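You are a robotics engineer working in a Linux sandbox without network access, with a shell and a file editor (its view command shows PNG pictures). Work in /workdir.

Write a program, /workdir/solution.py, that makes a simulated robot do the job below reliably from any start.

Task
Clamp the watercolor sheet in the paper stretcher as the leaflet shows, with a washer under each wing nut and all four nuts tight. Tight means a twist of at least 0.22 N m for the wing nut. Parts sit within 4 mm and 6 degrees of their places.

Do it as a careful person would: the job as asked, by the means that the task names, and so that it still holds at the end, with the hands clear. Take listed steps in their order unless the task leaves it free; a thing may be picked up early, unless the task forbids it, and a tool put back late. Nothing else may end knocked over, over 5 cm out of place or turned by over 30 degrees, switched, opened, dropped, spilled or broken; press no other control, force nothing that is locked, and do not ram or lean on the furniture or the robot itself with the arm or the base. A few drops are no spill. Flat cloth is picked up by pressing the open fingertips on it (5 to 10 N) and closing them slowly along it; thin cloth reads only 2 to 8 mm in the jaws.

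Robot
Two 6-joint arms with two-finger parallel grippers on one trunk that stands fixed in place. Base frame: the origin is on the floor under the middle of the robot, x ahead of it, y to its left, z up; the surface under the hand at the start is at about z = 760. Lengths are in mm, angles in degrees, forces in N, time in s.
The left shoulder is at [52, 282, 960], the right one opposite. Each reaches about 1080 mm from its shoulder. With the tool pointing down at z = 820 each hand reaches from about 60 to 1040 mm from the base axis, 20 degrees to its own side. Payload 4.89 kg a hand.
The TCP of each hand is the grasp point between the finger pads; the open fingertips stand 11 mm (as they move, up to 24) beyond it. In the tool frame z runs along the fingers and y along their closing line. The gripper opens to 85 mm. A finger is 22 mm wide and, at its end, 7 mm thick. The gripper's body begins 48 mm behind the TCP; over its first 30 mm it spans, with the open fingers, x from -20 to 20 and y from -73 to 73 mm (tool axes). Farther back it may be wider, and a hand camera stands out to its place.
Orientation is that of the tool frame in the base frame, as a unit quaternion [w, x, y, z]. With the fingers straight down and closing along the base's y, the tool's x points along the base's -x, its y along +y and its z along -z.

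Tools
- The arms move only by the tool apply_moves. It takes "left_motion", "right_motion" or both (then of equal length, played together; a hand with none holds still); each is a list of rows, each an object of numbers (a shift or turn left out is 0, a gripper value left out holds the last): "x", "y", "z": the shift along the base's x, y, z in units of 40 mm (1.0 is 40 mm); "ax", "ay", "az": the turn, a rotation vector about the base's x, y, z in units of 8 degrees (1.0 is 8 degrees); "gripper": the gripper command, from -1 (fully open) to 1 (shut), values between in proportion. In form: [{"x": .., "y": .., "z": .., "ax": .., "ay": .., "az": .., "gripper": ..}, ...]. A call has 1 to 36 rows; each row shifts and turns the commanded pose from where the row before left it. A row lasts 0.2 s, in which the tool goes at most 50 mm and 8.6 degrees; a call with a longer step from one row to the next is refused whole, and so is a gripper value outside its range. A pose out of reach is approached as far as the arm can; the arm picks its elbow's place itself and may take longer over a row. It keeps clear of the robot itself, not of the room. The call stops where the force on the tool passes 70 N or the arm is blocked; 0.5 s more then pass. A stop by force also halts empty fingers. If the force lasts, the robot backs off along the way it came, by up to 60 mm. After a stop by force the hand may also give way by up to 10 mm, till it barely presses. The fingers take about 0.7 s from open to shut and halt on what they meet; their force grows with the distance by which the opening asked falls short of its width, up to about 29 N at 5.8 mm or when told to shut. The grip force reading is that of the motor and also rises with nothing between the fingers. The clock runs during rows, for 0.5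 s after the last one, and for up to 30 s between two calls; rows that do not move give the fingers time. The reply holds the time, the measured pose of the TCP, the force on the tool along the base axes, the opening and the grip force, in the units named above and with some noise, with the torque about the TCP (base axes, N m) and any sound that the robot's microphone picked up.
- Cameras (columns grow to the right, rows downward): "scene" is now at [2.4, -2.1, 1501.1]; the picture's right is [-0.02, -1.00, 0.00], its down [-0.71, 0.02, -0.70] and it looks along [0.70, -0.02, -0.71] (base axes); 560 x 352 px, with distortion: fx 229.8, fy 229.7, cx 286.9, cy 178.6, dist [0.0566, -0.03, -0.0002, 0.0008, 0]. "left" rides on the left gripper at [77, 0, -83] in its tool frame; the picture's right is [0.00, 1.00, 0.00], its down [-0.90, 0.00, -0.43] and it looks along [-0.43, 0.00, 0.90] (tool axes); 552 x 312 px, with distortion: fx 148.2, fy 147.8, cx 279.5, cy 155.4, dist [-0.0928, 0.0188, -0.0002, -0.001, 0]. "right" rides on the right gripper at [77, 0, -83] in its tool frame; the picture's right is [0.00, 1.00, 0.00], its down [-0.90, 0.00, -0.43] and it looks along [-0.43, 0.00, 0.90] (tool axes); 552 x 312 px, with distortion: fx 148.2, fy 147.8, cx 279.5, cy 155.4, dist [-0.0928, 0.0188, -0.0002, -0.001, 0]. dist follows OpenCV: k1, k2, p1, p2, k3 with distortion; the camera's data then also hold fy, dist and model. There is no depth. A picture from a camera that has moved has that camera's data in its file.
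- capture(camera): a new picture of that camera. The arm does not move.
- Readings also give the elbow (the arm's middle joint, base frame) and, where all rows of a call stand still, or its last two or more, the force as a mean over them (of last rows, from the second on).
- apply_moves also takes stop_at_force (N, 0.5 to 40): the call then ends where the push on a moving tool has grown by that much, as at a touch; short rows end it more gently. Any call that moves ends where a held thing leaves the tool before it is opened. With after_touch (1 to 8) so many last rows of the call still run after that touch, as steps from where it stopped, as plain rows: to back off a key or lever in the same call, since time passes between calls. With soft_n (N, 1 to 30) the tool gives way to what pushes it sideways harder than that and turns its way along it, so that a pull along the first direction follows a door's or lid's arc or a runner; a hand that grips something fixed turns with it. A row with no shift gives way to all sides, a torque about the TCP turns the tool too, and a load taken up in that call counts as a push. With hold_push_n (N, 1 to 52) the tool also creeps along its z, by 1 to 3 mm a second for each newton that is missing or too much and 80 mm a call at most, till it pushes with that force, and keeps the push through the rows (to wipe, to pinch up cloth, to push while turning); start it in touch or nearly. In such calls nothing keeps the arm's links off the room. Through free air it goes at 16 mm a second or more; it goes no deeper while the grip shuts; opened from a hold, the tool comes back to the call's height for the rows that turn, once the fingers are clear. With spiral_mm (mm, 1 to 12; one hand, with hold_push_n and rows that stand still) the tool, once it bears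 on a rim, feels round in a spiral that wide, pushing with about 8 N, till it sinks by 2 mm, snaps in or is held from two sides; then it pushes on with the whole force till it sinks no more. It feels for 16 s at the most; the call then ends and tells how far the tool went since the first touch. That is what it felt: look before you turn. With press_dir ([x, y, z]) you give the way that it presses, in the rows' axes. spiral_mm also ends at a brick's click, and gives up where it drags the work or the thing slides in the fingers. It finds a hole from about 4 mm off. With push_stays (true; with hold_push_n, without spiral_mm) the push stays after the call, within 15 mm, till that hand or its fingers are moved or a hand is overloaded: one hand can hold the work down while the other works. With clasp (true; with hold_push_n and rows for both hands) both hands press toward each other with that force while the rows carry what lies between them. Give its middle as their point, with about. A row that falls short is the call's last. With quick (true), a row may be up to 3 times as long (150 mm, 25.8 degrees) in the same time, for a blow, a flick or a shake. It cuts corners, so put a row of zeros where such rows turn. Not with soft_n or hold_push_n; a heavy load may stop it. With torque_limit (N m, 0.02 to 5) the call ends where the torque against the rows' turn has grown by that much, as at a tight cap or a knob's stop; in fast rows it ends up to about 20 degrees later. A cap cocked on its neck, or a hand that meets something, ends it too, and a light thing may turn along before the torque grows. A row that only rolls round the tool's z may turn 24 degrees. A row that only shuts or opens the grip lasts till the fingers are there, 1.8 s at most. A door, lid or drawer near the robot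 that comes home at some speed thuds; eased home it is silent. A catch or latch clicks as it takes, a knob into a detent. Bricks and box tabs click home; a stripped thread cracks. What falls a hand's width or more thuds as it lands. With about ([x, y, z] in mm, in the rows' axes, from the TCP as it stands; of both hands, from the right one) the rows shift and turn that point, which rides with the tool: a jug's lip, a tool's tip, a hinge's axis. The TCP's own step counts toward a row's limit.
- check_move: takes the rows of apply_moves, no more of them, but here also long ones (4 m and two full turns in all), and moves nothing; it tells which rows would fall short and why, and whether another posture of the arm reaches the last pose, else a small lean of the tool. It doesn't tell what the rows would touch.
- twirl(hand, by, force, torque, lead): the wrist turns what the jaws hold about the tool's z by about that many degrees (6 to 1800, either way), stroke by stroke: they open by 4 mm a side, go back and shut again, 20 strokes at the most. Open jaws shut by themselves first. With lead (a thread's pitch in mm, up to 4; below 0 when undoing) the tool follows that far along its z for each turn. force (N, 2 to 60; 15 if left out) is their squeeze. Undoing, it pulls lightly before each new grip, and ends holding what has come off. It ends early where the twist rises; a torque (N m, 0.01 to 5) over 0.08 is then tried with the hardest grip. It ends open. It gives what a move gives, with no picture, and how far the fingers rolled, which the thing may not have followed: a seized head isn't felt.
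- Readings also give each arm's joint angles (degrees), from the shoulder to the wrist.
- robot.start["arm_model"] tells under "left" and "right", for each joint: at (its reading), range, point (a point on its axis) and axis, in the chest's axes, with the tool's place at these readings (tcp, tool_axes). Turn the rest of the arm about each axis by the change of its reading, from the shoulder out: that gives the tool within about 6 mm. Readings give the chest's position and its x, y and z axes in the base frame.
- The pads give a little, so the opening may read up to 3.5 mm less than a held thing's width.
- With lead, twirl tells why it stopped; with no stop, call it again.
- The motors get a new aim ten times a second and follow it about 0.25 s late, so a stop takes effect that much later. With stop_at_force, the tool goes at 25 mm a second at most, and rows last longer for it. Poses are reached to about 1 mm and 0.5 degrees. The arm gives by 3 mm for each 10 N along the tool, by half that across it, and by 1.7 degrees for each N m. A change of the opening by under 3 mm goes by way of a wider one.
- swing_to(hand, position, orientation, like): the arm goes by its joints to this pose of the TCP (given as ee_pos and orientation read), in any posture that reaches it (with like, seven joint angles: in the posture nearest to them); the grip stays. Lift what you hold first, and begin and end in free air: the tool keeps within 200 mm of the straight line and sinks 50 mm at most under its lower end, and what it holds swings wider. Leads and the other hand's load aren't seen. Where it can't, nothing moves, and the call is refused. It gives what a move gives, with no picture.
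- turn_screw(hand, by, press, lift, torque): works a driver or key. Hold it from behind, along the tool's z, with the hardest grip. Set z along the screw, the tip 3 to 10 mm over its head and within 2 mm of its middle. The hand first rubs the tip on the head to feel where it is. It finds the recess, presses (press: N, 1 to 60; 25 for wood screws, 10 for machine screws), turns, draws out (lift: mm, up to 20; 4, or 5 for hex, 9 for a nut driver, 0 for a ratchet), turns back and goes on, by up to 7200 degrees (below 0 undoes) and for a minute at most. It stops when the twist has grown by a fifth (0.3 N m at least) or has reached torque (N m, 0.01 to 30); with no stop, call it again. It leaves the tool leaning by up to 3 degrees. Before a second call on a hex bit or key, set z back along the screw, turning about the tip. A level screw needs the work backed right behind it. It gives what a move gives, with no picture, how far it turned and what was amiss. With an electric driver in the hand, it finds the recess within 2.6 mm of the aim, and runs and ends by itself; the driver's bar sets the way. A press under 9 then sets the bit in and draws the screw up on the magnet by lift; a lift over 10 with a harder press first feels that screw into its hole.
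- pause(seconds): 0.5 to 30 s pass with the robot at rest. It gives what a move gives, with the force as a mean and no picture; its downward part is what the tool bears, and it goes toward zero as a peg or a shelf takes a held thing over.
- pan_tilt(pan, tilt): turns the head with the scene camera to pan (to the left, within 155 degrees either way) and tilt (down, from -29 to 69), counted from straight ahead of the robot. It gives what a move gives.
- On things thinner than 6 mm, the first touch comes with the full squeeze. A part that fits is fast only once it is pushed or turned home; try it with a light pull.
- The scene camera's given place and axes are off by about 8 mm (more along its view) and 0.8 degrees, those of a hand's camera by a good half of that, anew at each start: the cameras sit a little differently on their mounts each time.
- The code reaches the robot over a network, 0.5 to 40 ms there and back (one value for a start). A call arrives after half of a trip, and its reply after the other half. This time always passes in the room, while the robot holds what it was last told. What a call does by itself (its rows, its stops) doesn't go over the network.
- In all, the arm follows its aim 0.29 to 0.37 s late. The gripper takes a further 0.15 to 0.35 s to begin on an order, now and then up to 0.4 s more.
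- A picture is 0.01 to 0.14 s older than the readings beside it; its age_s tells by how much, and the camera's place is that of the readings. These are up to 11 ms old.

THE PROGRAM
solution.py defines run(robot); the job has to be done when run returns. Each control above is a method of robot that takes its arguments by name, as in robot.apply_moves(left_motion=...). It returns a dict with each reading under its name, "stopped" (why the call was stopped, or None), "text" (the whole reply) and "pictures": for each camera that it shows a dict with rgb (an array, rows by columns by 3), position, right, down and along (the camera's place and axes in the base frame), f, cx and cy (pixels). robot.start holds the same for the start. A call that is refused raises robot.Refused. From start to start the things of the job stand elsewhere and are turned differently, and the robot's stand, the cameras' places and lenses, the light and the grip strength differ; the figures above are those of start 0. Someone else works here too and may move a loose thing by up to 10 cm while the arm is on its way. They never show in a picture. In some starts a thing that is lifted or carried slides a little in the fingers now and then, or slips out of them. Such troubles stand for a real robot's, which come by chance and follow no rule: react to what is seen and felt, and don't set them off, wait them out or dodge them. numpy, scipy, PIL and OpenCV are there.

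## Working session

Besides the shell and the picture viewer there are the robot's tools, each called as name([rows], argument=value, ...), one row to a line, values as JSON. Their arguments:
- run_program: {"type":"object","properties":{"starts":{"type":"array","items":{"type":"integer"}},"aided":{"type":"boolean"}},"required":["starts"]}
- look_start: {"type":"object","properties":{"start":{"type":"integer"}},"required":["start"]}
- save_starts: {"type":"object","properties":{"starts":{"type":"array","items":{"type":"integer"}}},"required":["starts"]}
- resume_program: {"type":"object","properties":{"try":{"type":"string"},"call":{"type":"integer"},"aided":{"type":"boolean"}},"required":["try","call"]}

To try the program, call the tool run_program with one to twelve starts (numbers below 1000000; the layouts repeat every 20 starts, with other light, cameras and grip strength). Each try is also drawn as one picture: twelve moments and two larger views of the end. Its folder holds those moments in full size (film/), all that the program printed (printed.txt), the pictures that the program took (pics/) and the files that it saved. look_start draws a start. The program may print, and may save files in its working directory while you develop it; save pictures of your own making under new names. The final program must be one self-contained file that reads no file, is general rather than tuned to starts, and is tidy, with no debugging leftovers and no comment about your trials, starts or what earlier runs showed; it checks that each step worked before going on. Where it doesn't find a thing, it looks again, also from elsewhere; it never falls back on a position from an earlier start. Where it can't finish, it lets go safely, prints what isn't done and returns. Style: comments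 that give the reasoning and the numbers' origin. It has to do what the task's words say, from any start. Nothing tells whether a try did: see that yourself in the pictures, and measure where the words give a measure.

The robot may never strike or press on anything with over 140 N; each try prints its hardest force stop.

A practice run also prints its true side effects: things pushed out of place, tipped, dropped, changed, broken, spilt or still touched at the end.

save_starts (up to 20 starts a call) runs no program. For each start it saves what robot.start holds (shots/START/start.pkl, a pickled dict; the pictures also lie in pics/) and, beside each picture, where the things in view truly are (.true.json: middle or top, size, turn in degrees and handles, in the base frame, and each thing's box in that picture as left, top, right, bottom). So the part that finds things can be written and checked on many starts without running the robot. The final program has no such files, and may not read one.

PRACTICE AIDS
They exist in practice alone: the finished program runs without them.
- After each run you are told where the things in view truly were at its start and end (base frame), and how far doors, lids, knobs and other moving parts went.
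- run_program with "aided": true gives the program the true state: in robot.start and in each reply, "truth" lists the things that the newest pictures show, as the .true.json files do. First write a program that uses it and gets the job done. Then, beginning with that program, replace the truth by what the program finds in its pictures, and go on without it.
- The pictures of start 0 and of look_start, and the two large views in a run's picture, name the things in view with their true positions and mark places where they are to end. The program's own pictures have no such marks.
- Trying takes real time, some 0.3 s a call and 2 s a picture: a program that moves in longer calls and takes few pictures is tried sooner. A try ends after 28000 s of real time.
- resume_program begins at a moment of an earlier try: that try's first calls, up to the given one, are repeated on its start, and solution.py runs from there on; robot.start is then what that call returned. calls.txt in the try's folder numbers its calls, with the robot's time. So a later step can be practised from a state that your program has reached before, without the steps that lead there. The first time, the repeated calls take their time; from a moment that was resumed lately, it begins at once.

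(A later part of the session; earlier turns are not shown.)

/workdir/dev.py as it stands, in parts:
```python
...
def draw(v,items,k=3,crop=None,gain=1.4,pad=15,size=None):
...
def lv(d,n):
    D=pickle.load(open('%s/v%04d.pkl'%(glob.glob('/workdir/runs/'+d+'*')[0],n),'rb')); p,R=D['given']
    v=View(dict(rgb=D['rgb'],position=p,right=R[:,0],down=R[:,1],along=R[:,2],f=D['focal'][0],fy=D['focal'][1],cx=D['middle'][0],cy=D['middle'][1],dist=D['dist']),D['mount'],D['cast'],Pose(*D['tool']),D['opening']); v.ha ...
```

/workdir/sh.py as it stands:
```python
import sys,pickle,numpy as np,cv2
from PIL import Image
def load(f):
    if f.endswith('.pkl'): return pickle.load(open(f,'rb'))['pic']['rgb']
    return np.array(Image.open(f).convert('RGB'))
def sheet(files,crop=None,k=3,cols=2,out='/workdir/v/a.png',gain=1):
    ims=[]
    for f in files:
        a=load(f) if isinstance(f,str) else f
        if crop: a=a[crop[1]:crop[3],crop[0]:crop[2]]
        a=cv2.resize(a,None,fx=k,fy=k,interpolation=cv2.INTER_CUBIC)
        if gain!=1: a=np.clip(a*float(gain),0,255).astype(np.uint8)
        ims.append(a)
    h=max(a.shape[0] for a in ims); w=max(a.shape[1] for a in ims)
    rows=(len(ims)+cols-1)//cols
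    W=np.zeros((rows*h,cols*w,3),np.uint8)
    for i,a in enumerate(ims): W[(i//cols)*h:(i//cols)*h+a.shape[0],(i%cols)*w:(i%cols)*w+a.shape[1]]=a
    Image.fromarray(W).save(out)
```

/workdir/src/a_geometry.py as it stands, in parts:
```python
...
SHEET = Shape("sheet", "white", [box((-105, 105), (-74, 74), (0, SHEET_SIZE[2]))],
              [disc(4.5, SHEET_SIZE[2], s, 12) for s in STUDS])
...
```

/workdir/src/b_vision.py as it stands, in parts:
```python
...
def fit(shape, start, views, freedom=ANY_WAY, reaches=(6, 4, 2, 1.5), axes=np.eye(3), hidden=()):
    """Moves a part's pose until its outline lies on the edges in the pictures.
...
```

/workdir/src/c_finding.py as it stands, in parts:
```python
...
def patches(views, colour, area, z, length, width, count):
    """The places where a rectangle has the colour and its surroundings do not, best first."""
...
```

run_program(starts=[40,47,50,55])

```text
start 40: the program ran to its end; ended at 19 s after 17 calls; force stops 0; side effects: none; picture: runs/009_start40/film.png
truly, at the start (base frame, mm): paper stretcher middle [709.0, 85.0, 784.0], turned -100.0 degrees; watercolor sheet middle [770.0, 394.0, 785.0], turned -92.0 degrees; short lap bar middle [638.0, -145.0, 783.0], turned -90.0 degrees; long lap bar middle [758.0, -185.0, 783.0], turned -90.0 degrees; short lap bar middle [695.0, -145.0, 783.0], turned -90.0 degrees; long lap bar middle [815.0, -185.0, 783.0], turned -90.0 degrees; nylon washer middle [652.0, 487.0, 777.0], turned -92.0 degrees; nylon washer middle [650.0, 427.0, 777.0], turned -92.0 degrees; nylon washer middle [648.0, 367.0, 777.0], turned -92.0 degrees; nylon washer middle [646.0, 307.0, 777.0], turned -92.0 degrees; wing nut middle [782.0, -396.0, 770.0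], turned -62.0 degrees; wing nut middle [587.0, -340.0, 770.0], turned 68.0 degrees; wing nut middle [679.0, -411.0, 770.0], turned 56.0 degrees; wing nut middle [779.0, -335.0, 778.0], turned -70.0 degrees; paper rest board middle [734.0, 395.0, 772.0], turned -92.0 degrees; stretcher bar board middle [728.0, -200.0, 768.0], turned -90.0 degrees
truly, at the end (base frame, mm): paper stretcher middle [709.0, 85.0, 784.0], turned -100.0 degrees; watercolor sheet middle [770.0, 394.0, 785.0], turned -92.0 degrees; short lap bar middle [638.0, -145.0, 783.0], turned -90.0 degrees; long lap bar middle [758.0, -185.0, 783.0], turned -90.0 degrees; short lap bar middle [695.0, -145.0, 783.0], turned -90.0 degrees; long lap bar middle [815.0, -185.0, 783.0], turned -90.0 degrees; wing nut middle [587.0, -340.0, 770.0], turned 68.0 degrees; wing nut middle [679.0, -411.0, 770.0], turned 56.0 degrees; wing nut middle [779.0, -335.0, 778.0], turned -70.0 degrees; blue paint tube middle [955.0, -517.0, 764.0], turned -96.0 degrees; white paint tube middle [943.0, -465.0, 764.0], turned -85.0 degrees; red paint tube middle [943.0, -569.0, 764.0], turned -87.0 degrees; tube cap middle [979.0, -567.0, 768.0], turned -87.0 degrees; tube cap middle [979.0, -462.0, 768.0], turned -85.0 degrees; yellow paint tube middle [955.0, -621.0, 764.0], turned -99.0 degrees; stretcher leaflet middle [1003.0, 109.0, 895.0], turned -98.0 degrees
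truly, parts that move: watercolour set lid turns from 0 (shut) to 184 (open) degrees: -0 at the start, -0 to -0 on the way, -0 at the end
#1 t1 l n3 [ 556.5  301.9 1048.2] yaw -0.0 lean 0.1 F [-0.4 -0.3  0.6] T [0.01 0.01 0.  ] w 85.4   
#1 t1 r n3 [ 556.5 -247.4 1044.4] yaw -0.0 lean 0.3 F [ 1.1  0.5 -0.6] T [ 0.   -0.01 -0.03] w 85.5   
#2 look left
#3 t5 l n10 [943.5 272.7 915.2] yaw -0.1 lean 0.1 F [-0.4 -1.   0.3] T [-0.03  0.01 -0.04] w 85.4   
#3 t5 r n10 [ 900.1 -244.   924.8] yaw -0.0 lean 9.0 F [ 0.3  0.2 -0.3] T [-0.03  0.01 -0.01] w 85.5   
#4 look left
#5 look right
#6 t7 l n11 [929.4 316.3 872.1] yaw 65.4 lean 12.6 F [ 0.2 -0.9  0.5] T [ 0.   -0.02  0.04] w 85.4   
#6 t7 r n11 [ 916.1 -432.4  919.5] yaw -0.0 lean 9.5 F [ 0.  -0.2 -0.3] T [ 0.   -0.01 -0.01] w 85.5   
#7 look left
#8 look right
#9 t12 l n19 [929.5 352.8 876.4] yaw -80.0 lean 0.1 F [ 0.9  0.2 -0.3] T [0.01 0.01 0.01] w 85.4   
#9 t12 r n19 [ 916.7 -496.7  870.1] yaw 80.1 lean 14.9 F [-0.1  0.1 -0.3] T [-0.01  0.02 -0.02] w 85.5   
#10 look left
#11 look right
#12 t17 l n21 [950.7 348.7 868.2] yaw -0.2 lean 25.0 F [-0.9  0.5 -0.8] T [0.   0.01 0.04] w 85.4   
#12 t17 r n21 [ 918.  -497.1  886.7] yaw -79.9 lean 0.2 F [-0.3 -0.4 -0.8] T [ 0.   -0.03 -0.02] w 85.5   
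#13 look left
#14 look right
#15 t19 l n11 [956.1 266.7 859.1] yaw 0.2 lean 1.1 F [-0.5  0.3  0.4] T [ 0.01 -0.01  0.  ] w 85.4   
#15 t19 r n11 [ 937.9 -516.6  870.2] yaw -15.5 lean 21.0 F [ 0.3 -0.5  0.1] T [ 0.01 -0.03  0.01] w 85.5   
#16 look left
#17 look right
left [-2.17  1.45 -0.72 -0.19  0.36 -1.04] 760.022125770904 0.19476657260497632
right [ 0.54 -0.79 -1.97  0.54 -0.24 -0.7 ] 760.0784235352959 0.2019839309564304
Traceback (most recent call last):
  File "solution.py", line 803, in run
    try: _run(robot)
         ~~~~^^^^^^^
  File "solution.py", line 781, in run
    job.lay_sheet()
    ~~~~~~~~~~~~~^^
  File "solution.py", line 734, in lay_sheet
    self.base = facing(self.base, -45)
                ~~~~~~^^^^^^^^^^^^^^^^
  File "solution.py", line 693, in facing
    return pose if abs(wrap(pose.yaw - yaw)) <= 90 else pose * flat((0, 0, 0), 180)
                            ^^^^^^^^
AttributeError: 'NoneType' object has no attribute 'yaw'

start 47: the program ran to its end; ended at 65 s after 47 calls; force stops 0; side effects: none; picture: runs/009_start47/film.png
truly, at the start (base frame, mm): paper stretcher middle [605.0, -100.0, 784.0], turned -90.0 degrees; watercolor sheet middle [623.0, 195.0, 785.0], turned -91.0 degrees; short lap bar middle [487.0, -274.0, 778.0], turned -88.0 degrees; long lap bar middle [608.0, -385.0, 783.0], turned -90.0 degrees; short lap bar middle [545.0, -345.0, 783.0], turned -90.0 degrees; long lap bar middle [665.0, -385.0, 783.0], turned -90.0 degrees; nylon washer middle [503.0, 287.0, 777.0], turned -91.0 degrees; nylon washer middle [502.0, 227.0, 777.0], turned -91.0 degrees; nylon washer middle [501.0, 167.0, 777.0], turned -91.0 degrees; nylon washer middle [500.0, 107.0, 777.0], turned -91.0 degrees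; wing nut middle [533.0, -447.0, 778.0], turned 14.0 degrees; wing nut middle [488.0, -649.0, 770.0], turned 26.0 degrees; wing nut middle [598.0, -535.0, 778.0], turned 171.0 degrees; wing nut middle [461.0, -575.0, 770.0], turned -23.0 degrees; paper rest board middle [586.0, 195.0, 772.0], turned -91.0 degrees; stretcher bar board middle [578.0, -400.0, 768.0], turned -90.0 degrees
truly, at the end (base frame, mm): paper stretcher middle [605.0, -99.0, 784.0], turned -90.0 degrees; watercolor sheet middle [606.0, -101.0, 795.0], turned -90.0 degrees; short lap bar middle [487.0, -274.0, 778.0], turned -88.0 degrees; long lap bar middle [608.0, -385.0, 783.0], turned -90.0 degrees; short lap bar middle [545.0, -345.0, 783.0], turned -90.0 degrees; long lap bar middle [665.0, -385.0, 783.0], turned -90.0 degrees; nylon washer middle [503.0, 287.0, 777.0], turned -91.0 degrees; nylon washer middle [502.0, 227.0, 777.0], turned -91.0 degrees; nylon washer middle [501.0, 167.0, 777.0], turned -91.0 degrees; nylon washer middle [500.0, 107.0, 777.0], turned -91.0 degrees; wing nut middle [533.0, -447.0, 778.0], turned 14.0 degrees; paper rest board middle [586.0, 195.0, 772.0], turned -91.0 degrees; stretcher leaflet middle [822.0, -100.0, 895.0], turned -90.0 degrees; stretcher bar board middle [578.0, -400.0, 768.0], turned -90.0 degrees; medium round brush middle [840.0, 465.0, 765.0], turned 2.0 degrees; flower palette middle [966.0, 317.0, 770.0], turned -90.0 degrees
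0.02  0.07  0.  ] w 85.4   
#19 t32 l n1 [607.  203.  868.6] yaw -0.3 lean 9.9 F [-0.5 -0.5 -0.9] T [-0.03 -0.02  0.  ] w 85.3   
#20 t34 l n8 [625.2 339.4 839. ] yaw -1.1 lean 53.7 F [ 0.5 -0.3 -0.2] T [-0.03 -0.05  0.02] w 13.4   
#21 look left
#22 t35 l n3 [625.3 328.6 810.5] yaw -1.1 lean 54.3 F [-0.5  0.2  0.5] T [0.   0.   0.01] w 13.4   
#23 t37 l n3 [625.2 328.5 810.6] yaw -1.1 lean 53.8 F [0.2 0.2 0.7] T [ 0.01 -0.03  0.01] w 13.4   
#24 t38 l n3 [624.  327.7 809.5] yaw -1.1 lean 53.7 F [0.4 0.3 0.1] T [ 0.02  0.   -0.01] w 13.4   
#25 t39 l n3 [625.2 328.7 810.4] yaw -1.1 lean 54.3 F [-1.   0.6  0.6] T [-0.03 -0.02 -0.04] w 13.4   
#26 t40 l n3 [625.2 328.7 810.5] yaw -1.1 lean 54.3 F [0.6 0.5 0. ] T [-0.03 -0.01  0.04] w 13.4   
#27 t42 l n1 [624.6 307.6 795.8] yaw -0.7 lean 53.9 F [-0.1  0.   0.2] T [-0.01  0.03 -0.02] w 13.4 {'stop_at_force': 5}  
#28 t44 l n1 [624.5 307.7 796.2] yaw -0.7 lean 54.5 F [-0.6  0.2  2.5] T [-0.31  0.07  0.02] w 7.4   
#29 t45 l n4 [624.9 303.5 825.2] yaw -1.0 lean 59.6 F [-0.4 -0.8  1.1] T [-0.24 -0.05 -0.04] w 4.1   
#30 t47 l n4 [623.5 308.8 885.7] yaw -1.1 lean 74.6 F [ 0.3  0.  -0.3] T [ 0.02 -0.01 -0.02] w 1.2   
#31 look right
#32 t50 l n13 [606.8   7.9 872.6] yaw -0.0 lean 76.0 F [-0.6 -0.3 -0.8] T [ 0.   -0.05  0.03] w 1.2   
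#33 look right
sheet 0.8521523837292536 159 [ 3.01  0.5  -1.73] [-0.11  0.97 -0.32]
#34 t52 l n3 [604.4  10.9 864.3] yaw 0.4 lean 76.9 F [-0.3 -0.6 -0.3] T [0.05 0.   0.01] w 1.2   
#35 t53 l n3 [605.5  11.4 864.9] yaw 0.4 lean 76.9 F [-0.2  0.2  0.3] T [ 0.01 -0.02  0.  ] w 1.2   
#36 look right
sheet 0.842814984899922 160 [0.01 0.23 0.68] [ 0.12 -0.23 -0.04]
#37 t54 l n3 [604.9  11.3 861.4] yaw 0.3 lean 76.8 F [1.2 1.  0.7] T [ 0.02 -0.02  0.  ] w 1.2   
#38 look right
#39 t56 l n6 [604.9  11.  834.8] yaw 0.3 lean 76.8 F [ 1.5 -0.4  0. ] T [ 0.03 -0.01  0.04] w 1.2 {'stop_at_force': 3}  
#40 look right
#41 t57 l n1 [605.1  12.6 834.2] yaw 0.4 lean 76.9 F [ 1.   0.  -0.9] T [0.02 0.03 0.  ] w 1.2   
#42 t59 l n1 [605.1  12.6 834.3] yaw 0.4 lean 76.9 F [0.4 0.1 0.4] T [0.   0.02 0.02] w 12.2   
#43 look right
#44 t61 l n8 [605.3  42.1 834.6] yaw 0.4 lean 77.0 F [0.  0.2 0.1] T [ 0.02  0.03 -0.01] w 12.2   
#45 t62 l n1 [604.7  42.5 867.8] yaw 0.4 lean 76.9 F [ 0.1 -0.3  0.6] T [ 0.03 -0.02 -0.01] w 12.2   
#46 t65 l n10 [603.2 203.2 877.2] yaw 0.1 lean 0.3 F [ 0.1 -0.4  0.3] T [-0.01  0.    0.01] w 40.1   
#47 look right
laid 0.7254390822950725 [ 0.57  0.66 34.75] [-0.25  7.55  0.13]

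start 50: the program ran to its end; ended at 78 s after 55 calls; force stops 0; side effects: none; picture: runs/009_start50/film.png
truly, at the start (base frame, mm): paper stretcher middle [612.0, 62.0, 784.0], turned -179.0 degrees; watercolor sheet middle [674.0, 395.0, 785.0], turned -90.0 degrees; short lap bar middle [532.0, -140.0, 783.0], turned -87.0 degrees; long lap bar middle [647.0, -205.0, 781.0], turned 87.0 degrees; short lap bar middle [589.0, -137.0, 783.0], turned -87.0 degrees; long lap bar middle [711.0, -172.0, 783.0], turned -87.0 degrees; nylon washer middle [554.0, 486.0, 777.0], turned -90.0 degrees; nylon washer middle [553.0, 426.0, 777.0], turned -90.0 degrees; nylon washer middle [553.0, 366.0, 777.0], turned -90.0 degrees; nylon washer middle [553.0, 306.0, 777.0], turned -90.0 degrees; wing nut middle [549.0, -386.0, 770.0], turned 35.0 degrees; wing nut middle [524.0, -311.0, 778.0], turned -133.0 degrees; wing nut middle [708.0, -324.0, 778.0], turned -69.0 degrees; wing nut middle [601.0, -397.0, 770.0], turned -38.0 degrees; paper rest board middle [638.0, 395.0, 772.0], turned -90.0 degrees; stretcher bar board middle [625.0, -191.0, 768.0], turned -87.0 degrees
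truly, at the end (base frame, mm): paper stretcher middle [612.0, 62.0, 784.0], turned -179.0 degrees; watercolor sheet middle [615.0, 63.0, 795.0], turned 1.0 degrees; short lap bar middle [532.0, -140.0, 783.0], turned -87.0 degrees; long lap bar middle [647.0, -205.0, 781.0], turned 87.0 degrees; short lap bar middle [589.0, -137.0, 783.0], turned -87.0 degrees; long lap bar middle [711.0, -172.0, 783.0], turned -87.0 degrees; nylon washer middle [554.0, 486.0, 777.0], turned -90.0 degrees; nylon washer middle [553.0, 426.0, 777.0], turned -90.0 degrees; nylon washer middle [553.0, 366.0, 777.0], turned -90.0 degrees; nylon washer middle [553.0, 306.0, 777.0], turned -90.0 degrees; wing nut middle [524.0, -311.0, 778.0], turned -133.0 degrees; paper rest board middle [638.0, 395.0, 772.0], turned -90.0 degrees; stretcher leaflet middle [872.0, 100.0, 895.0], turned -90.0 degrees; stretcher bar board middle [625.0, -191.0, 768.0], turned -87.0 degrees; medium round brush middle [890.0, 665.0, 765.0], turned 2.0 degrees; flower palette middle [1017.0, 517.0, 770.0], turned -90.0 degrees
3] T [0.01 0.02 0.03] w 13.9   
#28 t44 l n1 [675.2 507.3 795.7] yaw -0.7 lean 54.3 F [0.4 0.2 0.8] T [ 0.01 -0.07 -0.02] w 13.9 {'stop_at_force': 5}  
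#29 t46 l n1 [675.5 508.1 795.5] yaw -0.6 lean 54.6 F [ 0.  -0.6  2.1] T [-0.33  0.02 -0.01] w 7.6   
#30 t47 l n4 [674.8 502.6 826.3] yaw -0.5 lean 59.7 F [ 1.  -0.5  1.1] T [-0.17 -0.04 -0.02] w 4.2   
#31 t48 l n3 [675.7 505.8 885.1] yaw -0.3 lean 74.8 F [ 0.7 -0.1  0.1] T [ 0.01 -0.01  0.02] w 1.5   
#32 look right
#33 t54 l n20 [500.1  60.4 873.7] yaw 90.9 lean 76.0 F [ 0.6 -0.6  0.4] T [0.01 0.04 0.04] w 1.5   
#34 look right
sheet 0.8550164356522378 168 [ 1.02 -0.96 -1.82] [ 0.18  0.88 -0.25]
#35 t55 l n3 [501.5  58.5 863.8] yaw 91.9 lean 76.7 F [0.3 0.2 0.7] T [ 0.01  0.02 -0.01] w 1.5   
#36 t56 l n3 [501.4  59.9 863.5] yaw 91.8 lean 77.1 F [-0.6  0.5 -0.4] T [ 0.01  0.03 -0.03] w 1.5   
#37 t58 l n3 [500.6  58.9 864.5] yaw 91.3 lean 77.1 F [ 0.   0.5 -0.4] T [0.01 0.09 0.03] w 1.5   
#38 t59 l n3 [500.6  58.8 864.4] yaw 91.8 lean 76.5 F [-0.6 -0.9  0. ] T [ 0.    0.04 -0.02] w 1.5   
#39 t60 l n3 [500.6  58.8 864.5] yaw 91.8 lean 76.6 F [-0.2  0.4  0. ] T [-0.02  0.    0.  ] w 1.5   
#40 look right
sheet 0.8493891282533365 171 [-0.38 -0.7  -0.33] [-0.2  -0.43  0.06]
#41 t62 l n3 [501.6  59.7 862.1] yaw 91.2 lean 77.0 F [ 0.  -0.5 -0.9] T [-0.03  0.01  0.05] w 1.5   
#42 t63 l n3 [500.4  59.7 863.2] yaw 91.2 lean 76.5 F [ 0.  -0.3  0.2] T [0. 0. 0.] w 1.5   
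#43 t64 l n3 [501.8  59.7 862.4] yaw 91.8 lean 76.4 F [ 1.3  0.2 -0.2] T [-0.01  0.   -0.03] w 1.5   
#44 t65 l n3 [500.7  59.9 861.3] yaw 91.7 lean 76.4 F [-0.9  0.2 -1.1] T [0.03 0.06 0.03] w 1.5   
#45 t66 l n3 [501.7  59.7 863.4] yaw 91.2 lean 76.4 F [0.2 0.5 0.5] T [-0.01  0.04 -0.01] w 1.5   
#46 look right
#47 t68 l n6 [500.5  59.8 834.5] yaw 91.8 lean 76.3 F [ 0.2 -0.1  0.5] T [ 0.03  0.   -0.01] w 1.5 {'stop_at_force': 3}  
#48 look right
#49 t69 l n1 [499.9  59.7 834.3] yaw 91.7 lean 76.3 F [ 1.5  0.6 -0.2] T [ 0.    0.01 -0.04] w 1.5   
#50 t71 l n1 [499.   59.7 834.3] yaw 91.7 lean 76.3 F [ 1.   0.4 -0.2] T [-0.01  0.    0.01] w 11.9   
#51 look right
#52 t73 l n8 [469.1  58.2 835.2] yaw 91.7 lean 76.3 F [ 0.1 -0.6  0.5] T [-0.01  0.01  0.03] w 11.9   
#53 t74 l n1 [469.5  58.  867.8] yaw 91.7 lean 76.3 F [ 0.2 -1.6  0.1] T [-0.04  0.01 -0.02] w 11.9   
#54 t78 l n15 [650.1 393.3 875.8] yaw -0.2 lean 0.3 F [ 0.9 -0.1 -0.1] T [ 0.    0.01 -0.02] w 39.9   
#55 look right
laid 0.8377923355644535 [ 2.9   0.99 33.97] [-0.28  7.81  0.05]

start 55: the program ran to its end; ended at 68 s after 53 calls; force stops 0; side effects: none; picture: runs/009_start55/film.png
truly, at the start (base frame, mm): paper stretcher middle [560.0, 41.0, 784.0], turned 176.0 degrees; watercolor sheet middle [614.0, 300.0, 785.0], turned -90.0 degrees; short lap bar middle [488.0, -245.0, 783.0], turned -90.0 degrees; long lap bar middle [608.0, -285.0, 783.0], turned -90.0 degrees; short lap bar middle [545.0, -245.0, 783.0], turned -90.0 degrees; long lap bar middle [676.0, -267.0, 783.0], turned 79.0 degrees; nylon washer middle [493.0, 390.0, 777.0], turned -90.0 degrees; nylon washer middle [493.0, 330.0, 777.0], turned -90.0 degrees; nylon washer middle [493.0, 270.0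, 777.0], turned -90.0 degrees; nylon washer middle [493.0, 210.0, 777.0], turned -90.0 degrees; wing nut middle [623.0, -422.0, 778.0], turned 162.0 degrees; wing nut middle [450.0, -252.0, 770.0], turned 101.0 degrees; wing nut middle [483.0, -484.0, 770.0], turned 15.0 degrees; wing nut middle [475.0, -531.0, 770.0], turned 3.0 degrees; stretcher bar board middle [578.0, -300.0, 768.0], turned -90.0 degrees; paper rest board middle [578.0, 300.0, 772.0], turned -90.0 degrees
truly, at the end (base frame, mm): paper stretcher middle [560.0, 41.0, 784.0], turned 176.0 degrees; watercolor sheet middle [596.0, 72.0, 799.0], turned -24.0 degrees; short lap bar middle [488.0, -245.0, 783.0], turned -90.0 degrees; long lap bar middle [608.0, -285.0, 783.0], turned -90.0 degrees; short lap bar middle [545.0, -245.0, 783.0], turned -90.0 degrees; long lap bar middle [676.0, -267.0, 783.0], turned 79.0 degrees; nylon washer middle [493.0, 390.0, 777.0], turned -90.0 degrees; nylon washer middle [493.0, 330.0, 777.0], turned -90.0 degrees; nylon washer middle [493.0, 270.0, 777.0], turned -90.0 degrees; nylon washer middle [493.0, 210.0, 777.0], turned -90.0 degrees; wing nut middle [450.0, -252.0, 770.0], turned 101.0 degrees; paper rest board middle [578.0, 300.0, 772.0], turned -90.0 degrees; stretcher leaflet middle [822.0, 0.0, 895.0], turned -90.0 degrees; flower palette middle [967.0, 417.0, 770.0], turned -90.0 degrees; stretcher bar board middle [578.0, -300.0, 768.0], turned -90.0 degrees; large round brush middle [852.0, 610.0, 766.0], turned -3.0 degrees
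 [0.04 0.   0.  ] w 14.3   
#26 t40 l n3 [614.1 434.1 811. ] yaw -0.0 lean 53.9 F [0.2 0.2 0.2] T [ 0.04 -0.01  0.02] w 14.3   
#27 t42 l n1 [613.8 413.4 796.2] yaw 0.5 lean 54.3 F [ 0.  -0.1  0.4] T [ 0.04  0.01 -0.01] w 14.3 {'stop_at_force': 5}  
#28 t43 l n1 [613.6 413.6 796.9] yaw 0.5 lean 55.2 F [-0.3 -1.1  4. ] T [-0.48 -0.08 -0.04] w 6.6   
#29 t45 l n4 [613.5 408.8 825.1] yaw 0.6 lean 59.6 F [0.4 0.4 2. ] T [-0.37  0.   -0.04] w 4.0   
#30 t46 l n4 [613.8 412.7 886.7] yaw 0.5 lean 74.3 F [ 0.7 -0.8  0.3] T [ 0.04  0.02 -0.01] w 1.2   
#31 look right
#32 t51 l n16 [461.1  70.3 873.3] yaw 81.2 lean 76.0 F [ 0.1 -0.1  0.1] T [ 0.02  0.01 -0.01] w 1.2   
#33 look right
sheet 0.7026939059277731 165 [ 4.57  1.37 -0.67] [-0.27  0.34 -0.32]
#34 t52 l n3 [461.2  69.9 873.3] yaw 81.2 lean 75.9 F [ 0.9 -0.9  0.1] T [-0.01  0.    0.  ] w 1.2   
#35 t53 l n3 [461.2  69.9 873.3] yaw 81.2 lean 75.9 F [ 0.1  0.  -0.7] T [-0.01  0.02  0.  ] w 1.2   
#36 t54 l n3 [461.2  69.9 873.3] yaw 81.2 lean 75.9 F [-0.6  0.5  0.1] T [ 0.01  0.01 -0.02] w 1.2   
#37 t55 l n3 [461.2  69.9 873.3] yaw 81.2 lean 75.9 F [ 0.5  0.6 -0.9] T [0.03 0.   0.  ] w 1.2   
#38 t56 l n3 [461.2  69.9 873.3] yaw 81.2 lean 75.9 F [-0.4 -0.5 -1. ] T [0.   0.01 0.  ] w 1.2   
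#39 look right
sheet 0.7046610512437365 166 [ 0.07 -0.07  0.14] [0.   0.02 0.01]
#40 t56 l n3 [461.2  69.9 873.3] yaw 81.2 lean 75.9 F [-0.1 -0.1  0.4] T [-0.02  0.03  0.04] w 1.2   
#41 t58 l n3 [461.2  69.9 873.3] yaw 81.2 lean 75.9 F [ 0.  -0.2 -0.2] T [-0.02  0.04 -0.02] w 1.2   
#42 t58 l n3 [461.2  69.9 873.3] yaw 81.2 lean 75.9 F [ 0.6 -0.1 -0.5] T [0.01 0.   0.02] w 1.2   
#43 t59 l n3 [461.2  69.9 873.3] yaw 81.2 lean 75.9 F [ 0.2 -0.5 -0.1] T [ 0.01  0.02 -0.01] w 1.2   
#44 t60 l n3 [461.2  69.9 873.3] yaw 81.2 lean 75.9 F [ 0.3  0.7 -0.1] T [0.01 0.05 0.01] w 1.2   
#45 look right
#46 t61 l n10 [461.2  68.7 872.1] yaw 81.2 lean 75.9 F [-0.5  0.9 -0.3] T [ 0.03  0.02 -0.01] w 1.2 {'stop_at_force': 3}  
#47 look right
#48 t62 l n1 [461.2  68.8 872.1] yaw 81.2 lean 75.9 F [-0.8  0.1 -0.4] T [ 0.02 -0.01 -0.01] w 1.2   
#49 t64 l n1 [461.2  68.6 872.1] yaw 81.7 lean 75.9 F [-0.6 -0.3  0.5] T [0.01 0.01 0.01] w 12.1   
#50 look right
#51 t65 l n8 [461.2  68.7 872.1] yaw 81.7 lean 75.9 F [ 0.  -0.3  0.1] T [ 0.04 -0.02 -0.02] w 12.1   
#52 t68 l n14 [597.7 298.2 876.1] yaw -0.5 lean 0.3 F [-0.5  0.8  0.6] T [ 0.02 -0.02 -0.02] w 40.0   
#53 look right
laid 0.03778865424872272 [12.62  8.42  5.41] [-21.4   11.14  -5.3 ]
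```

```bash
cd /workdir; cat > t8.py <<'E'
from dev import *
v=lv('009_start40',2)
ps=patches([v],'white',(450,950,0,650),785,210,148,3); print([(p.p,p.yaw,p.contrast) for p in ps])
fs=[fit(SHEET,p,[v],(50,50,20,3,3,30)) for p in ps]; print([(p.p,p.quality,p.seen) for p in fs])
ims=[draw(v,[(SHEET,p) for p in fs],k=2,crop=(100,0,450,250),gain=1)]
for n in (38,43,47): ims.append(cv2.resize(lv('009_start47',n).rgb[30:280,100:450].astype('u1'),None,fx=2,fy=2,interpolation=cv2.INTER_CUBIC))
sheet(ims,k=1,cols=2)
E
python3 t8.py
```

```text
[(array([762., 351., 785.]), 84.0, 0.575363278388977), (array([948., 240., 785.]), 0.0, 0.46863678097724915), (array([663., 546., 785.]), 0.0, 0.32393622398376465)]
[(array([761.  , 326.8 , 786.57]), 0.47943056177010307, 225), (array([970.64, 239.09, 773.51]), 0.586764424841241, 166), (array([669.9 , 546.63, 785.02]), 0.4955433943595469, 185)]
```

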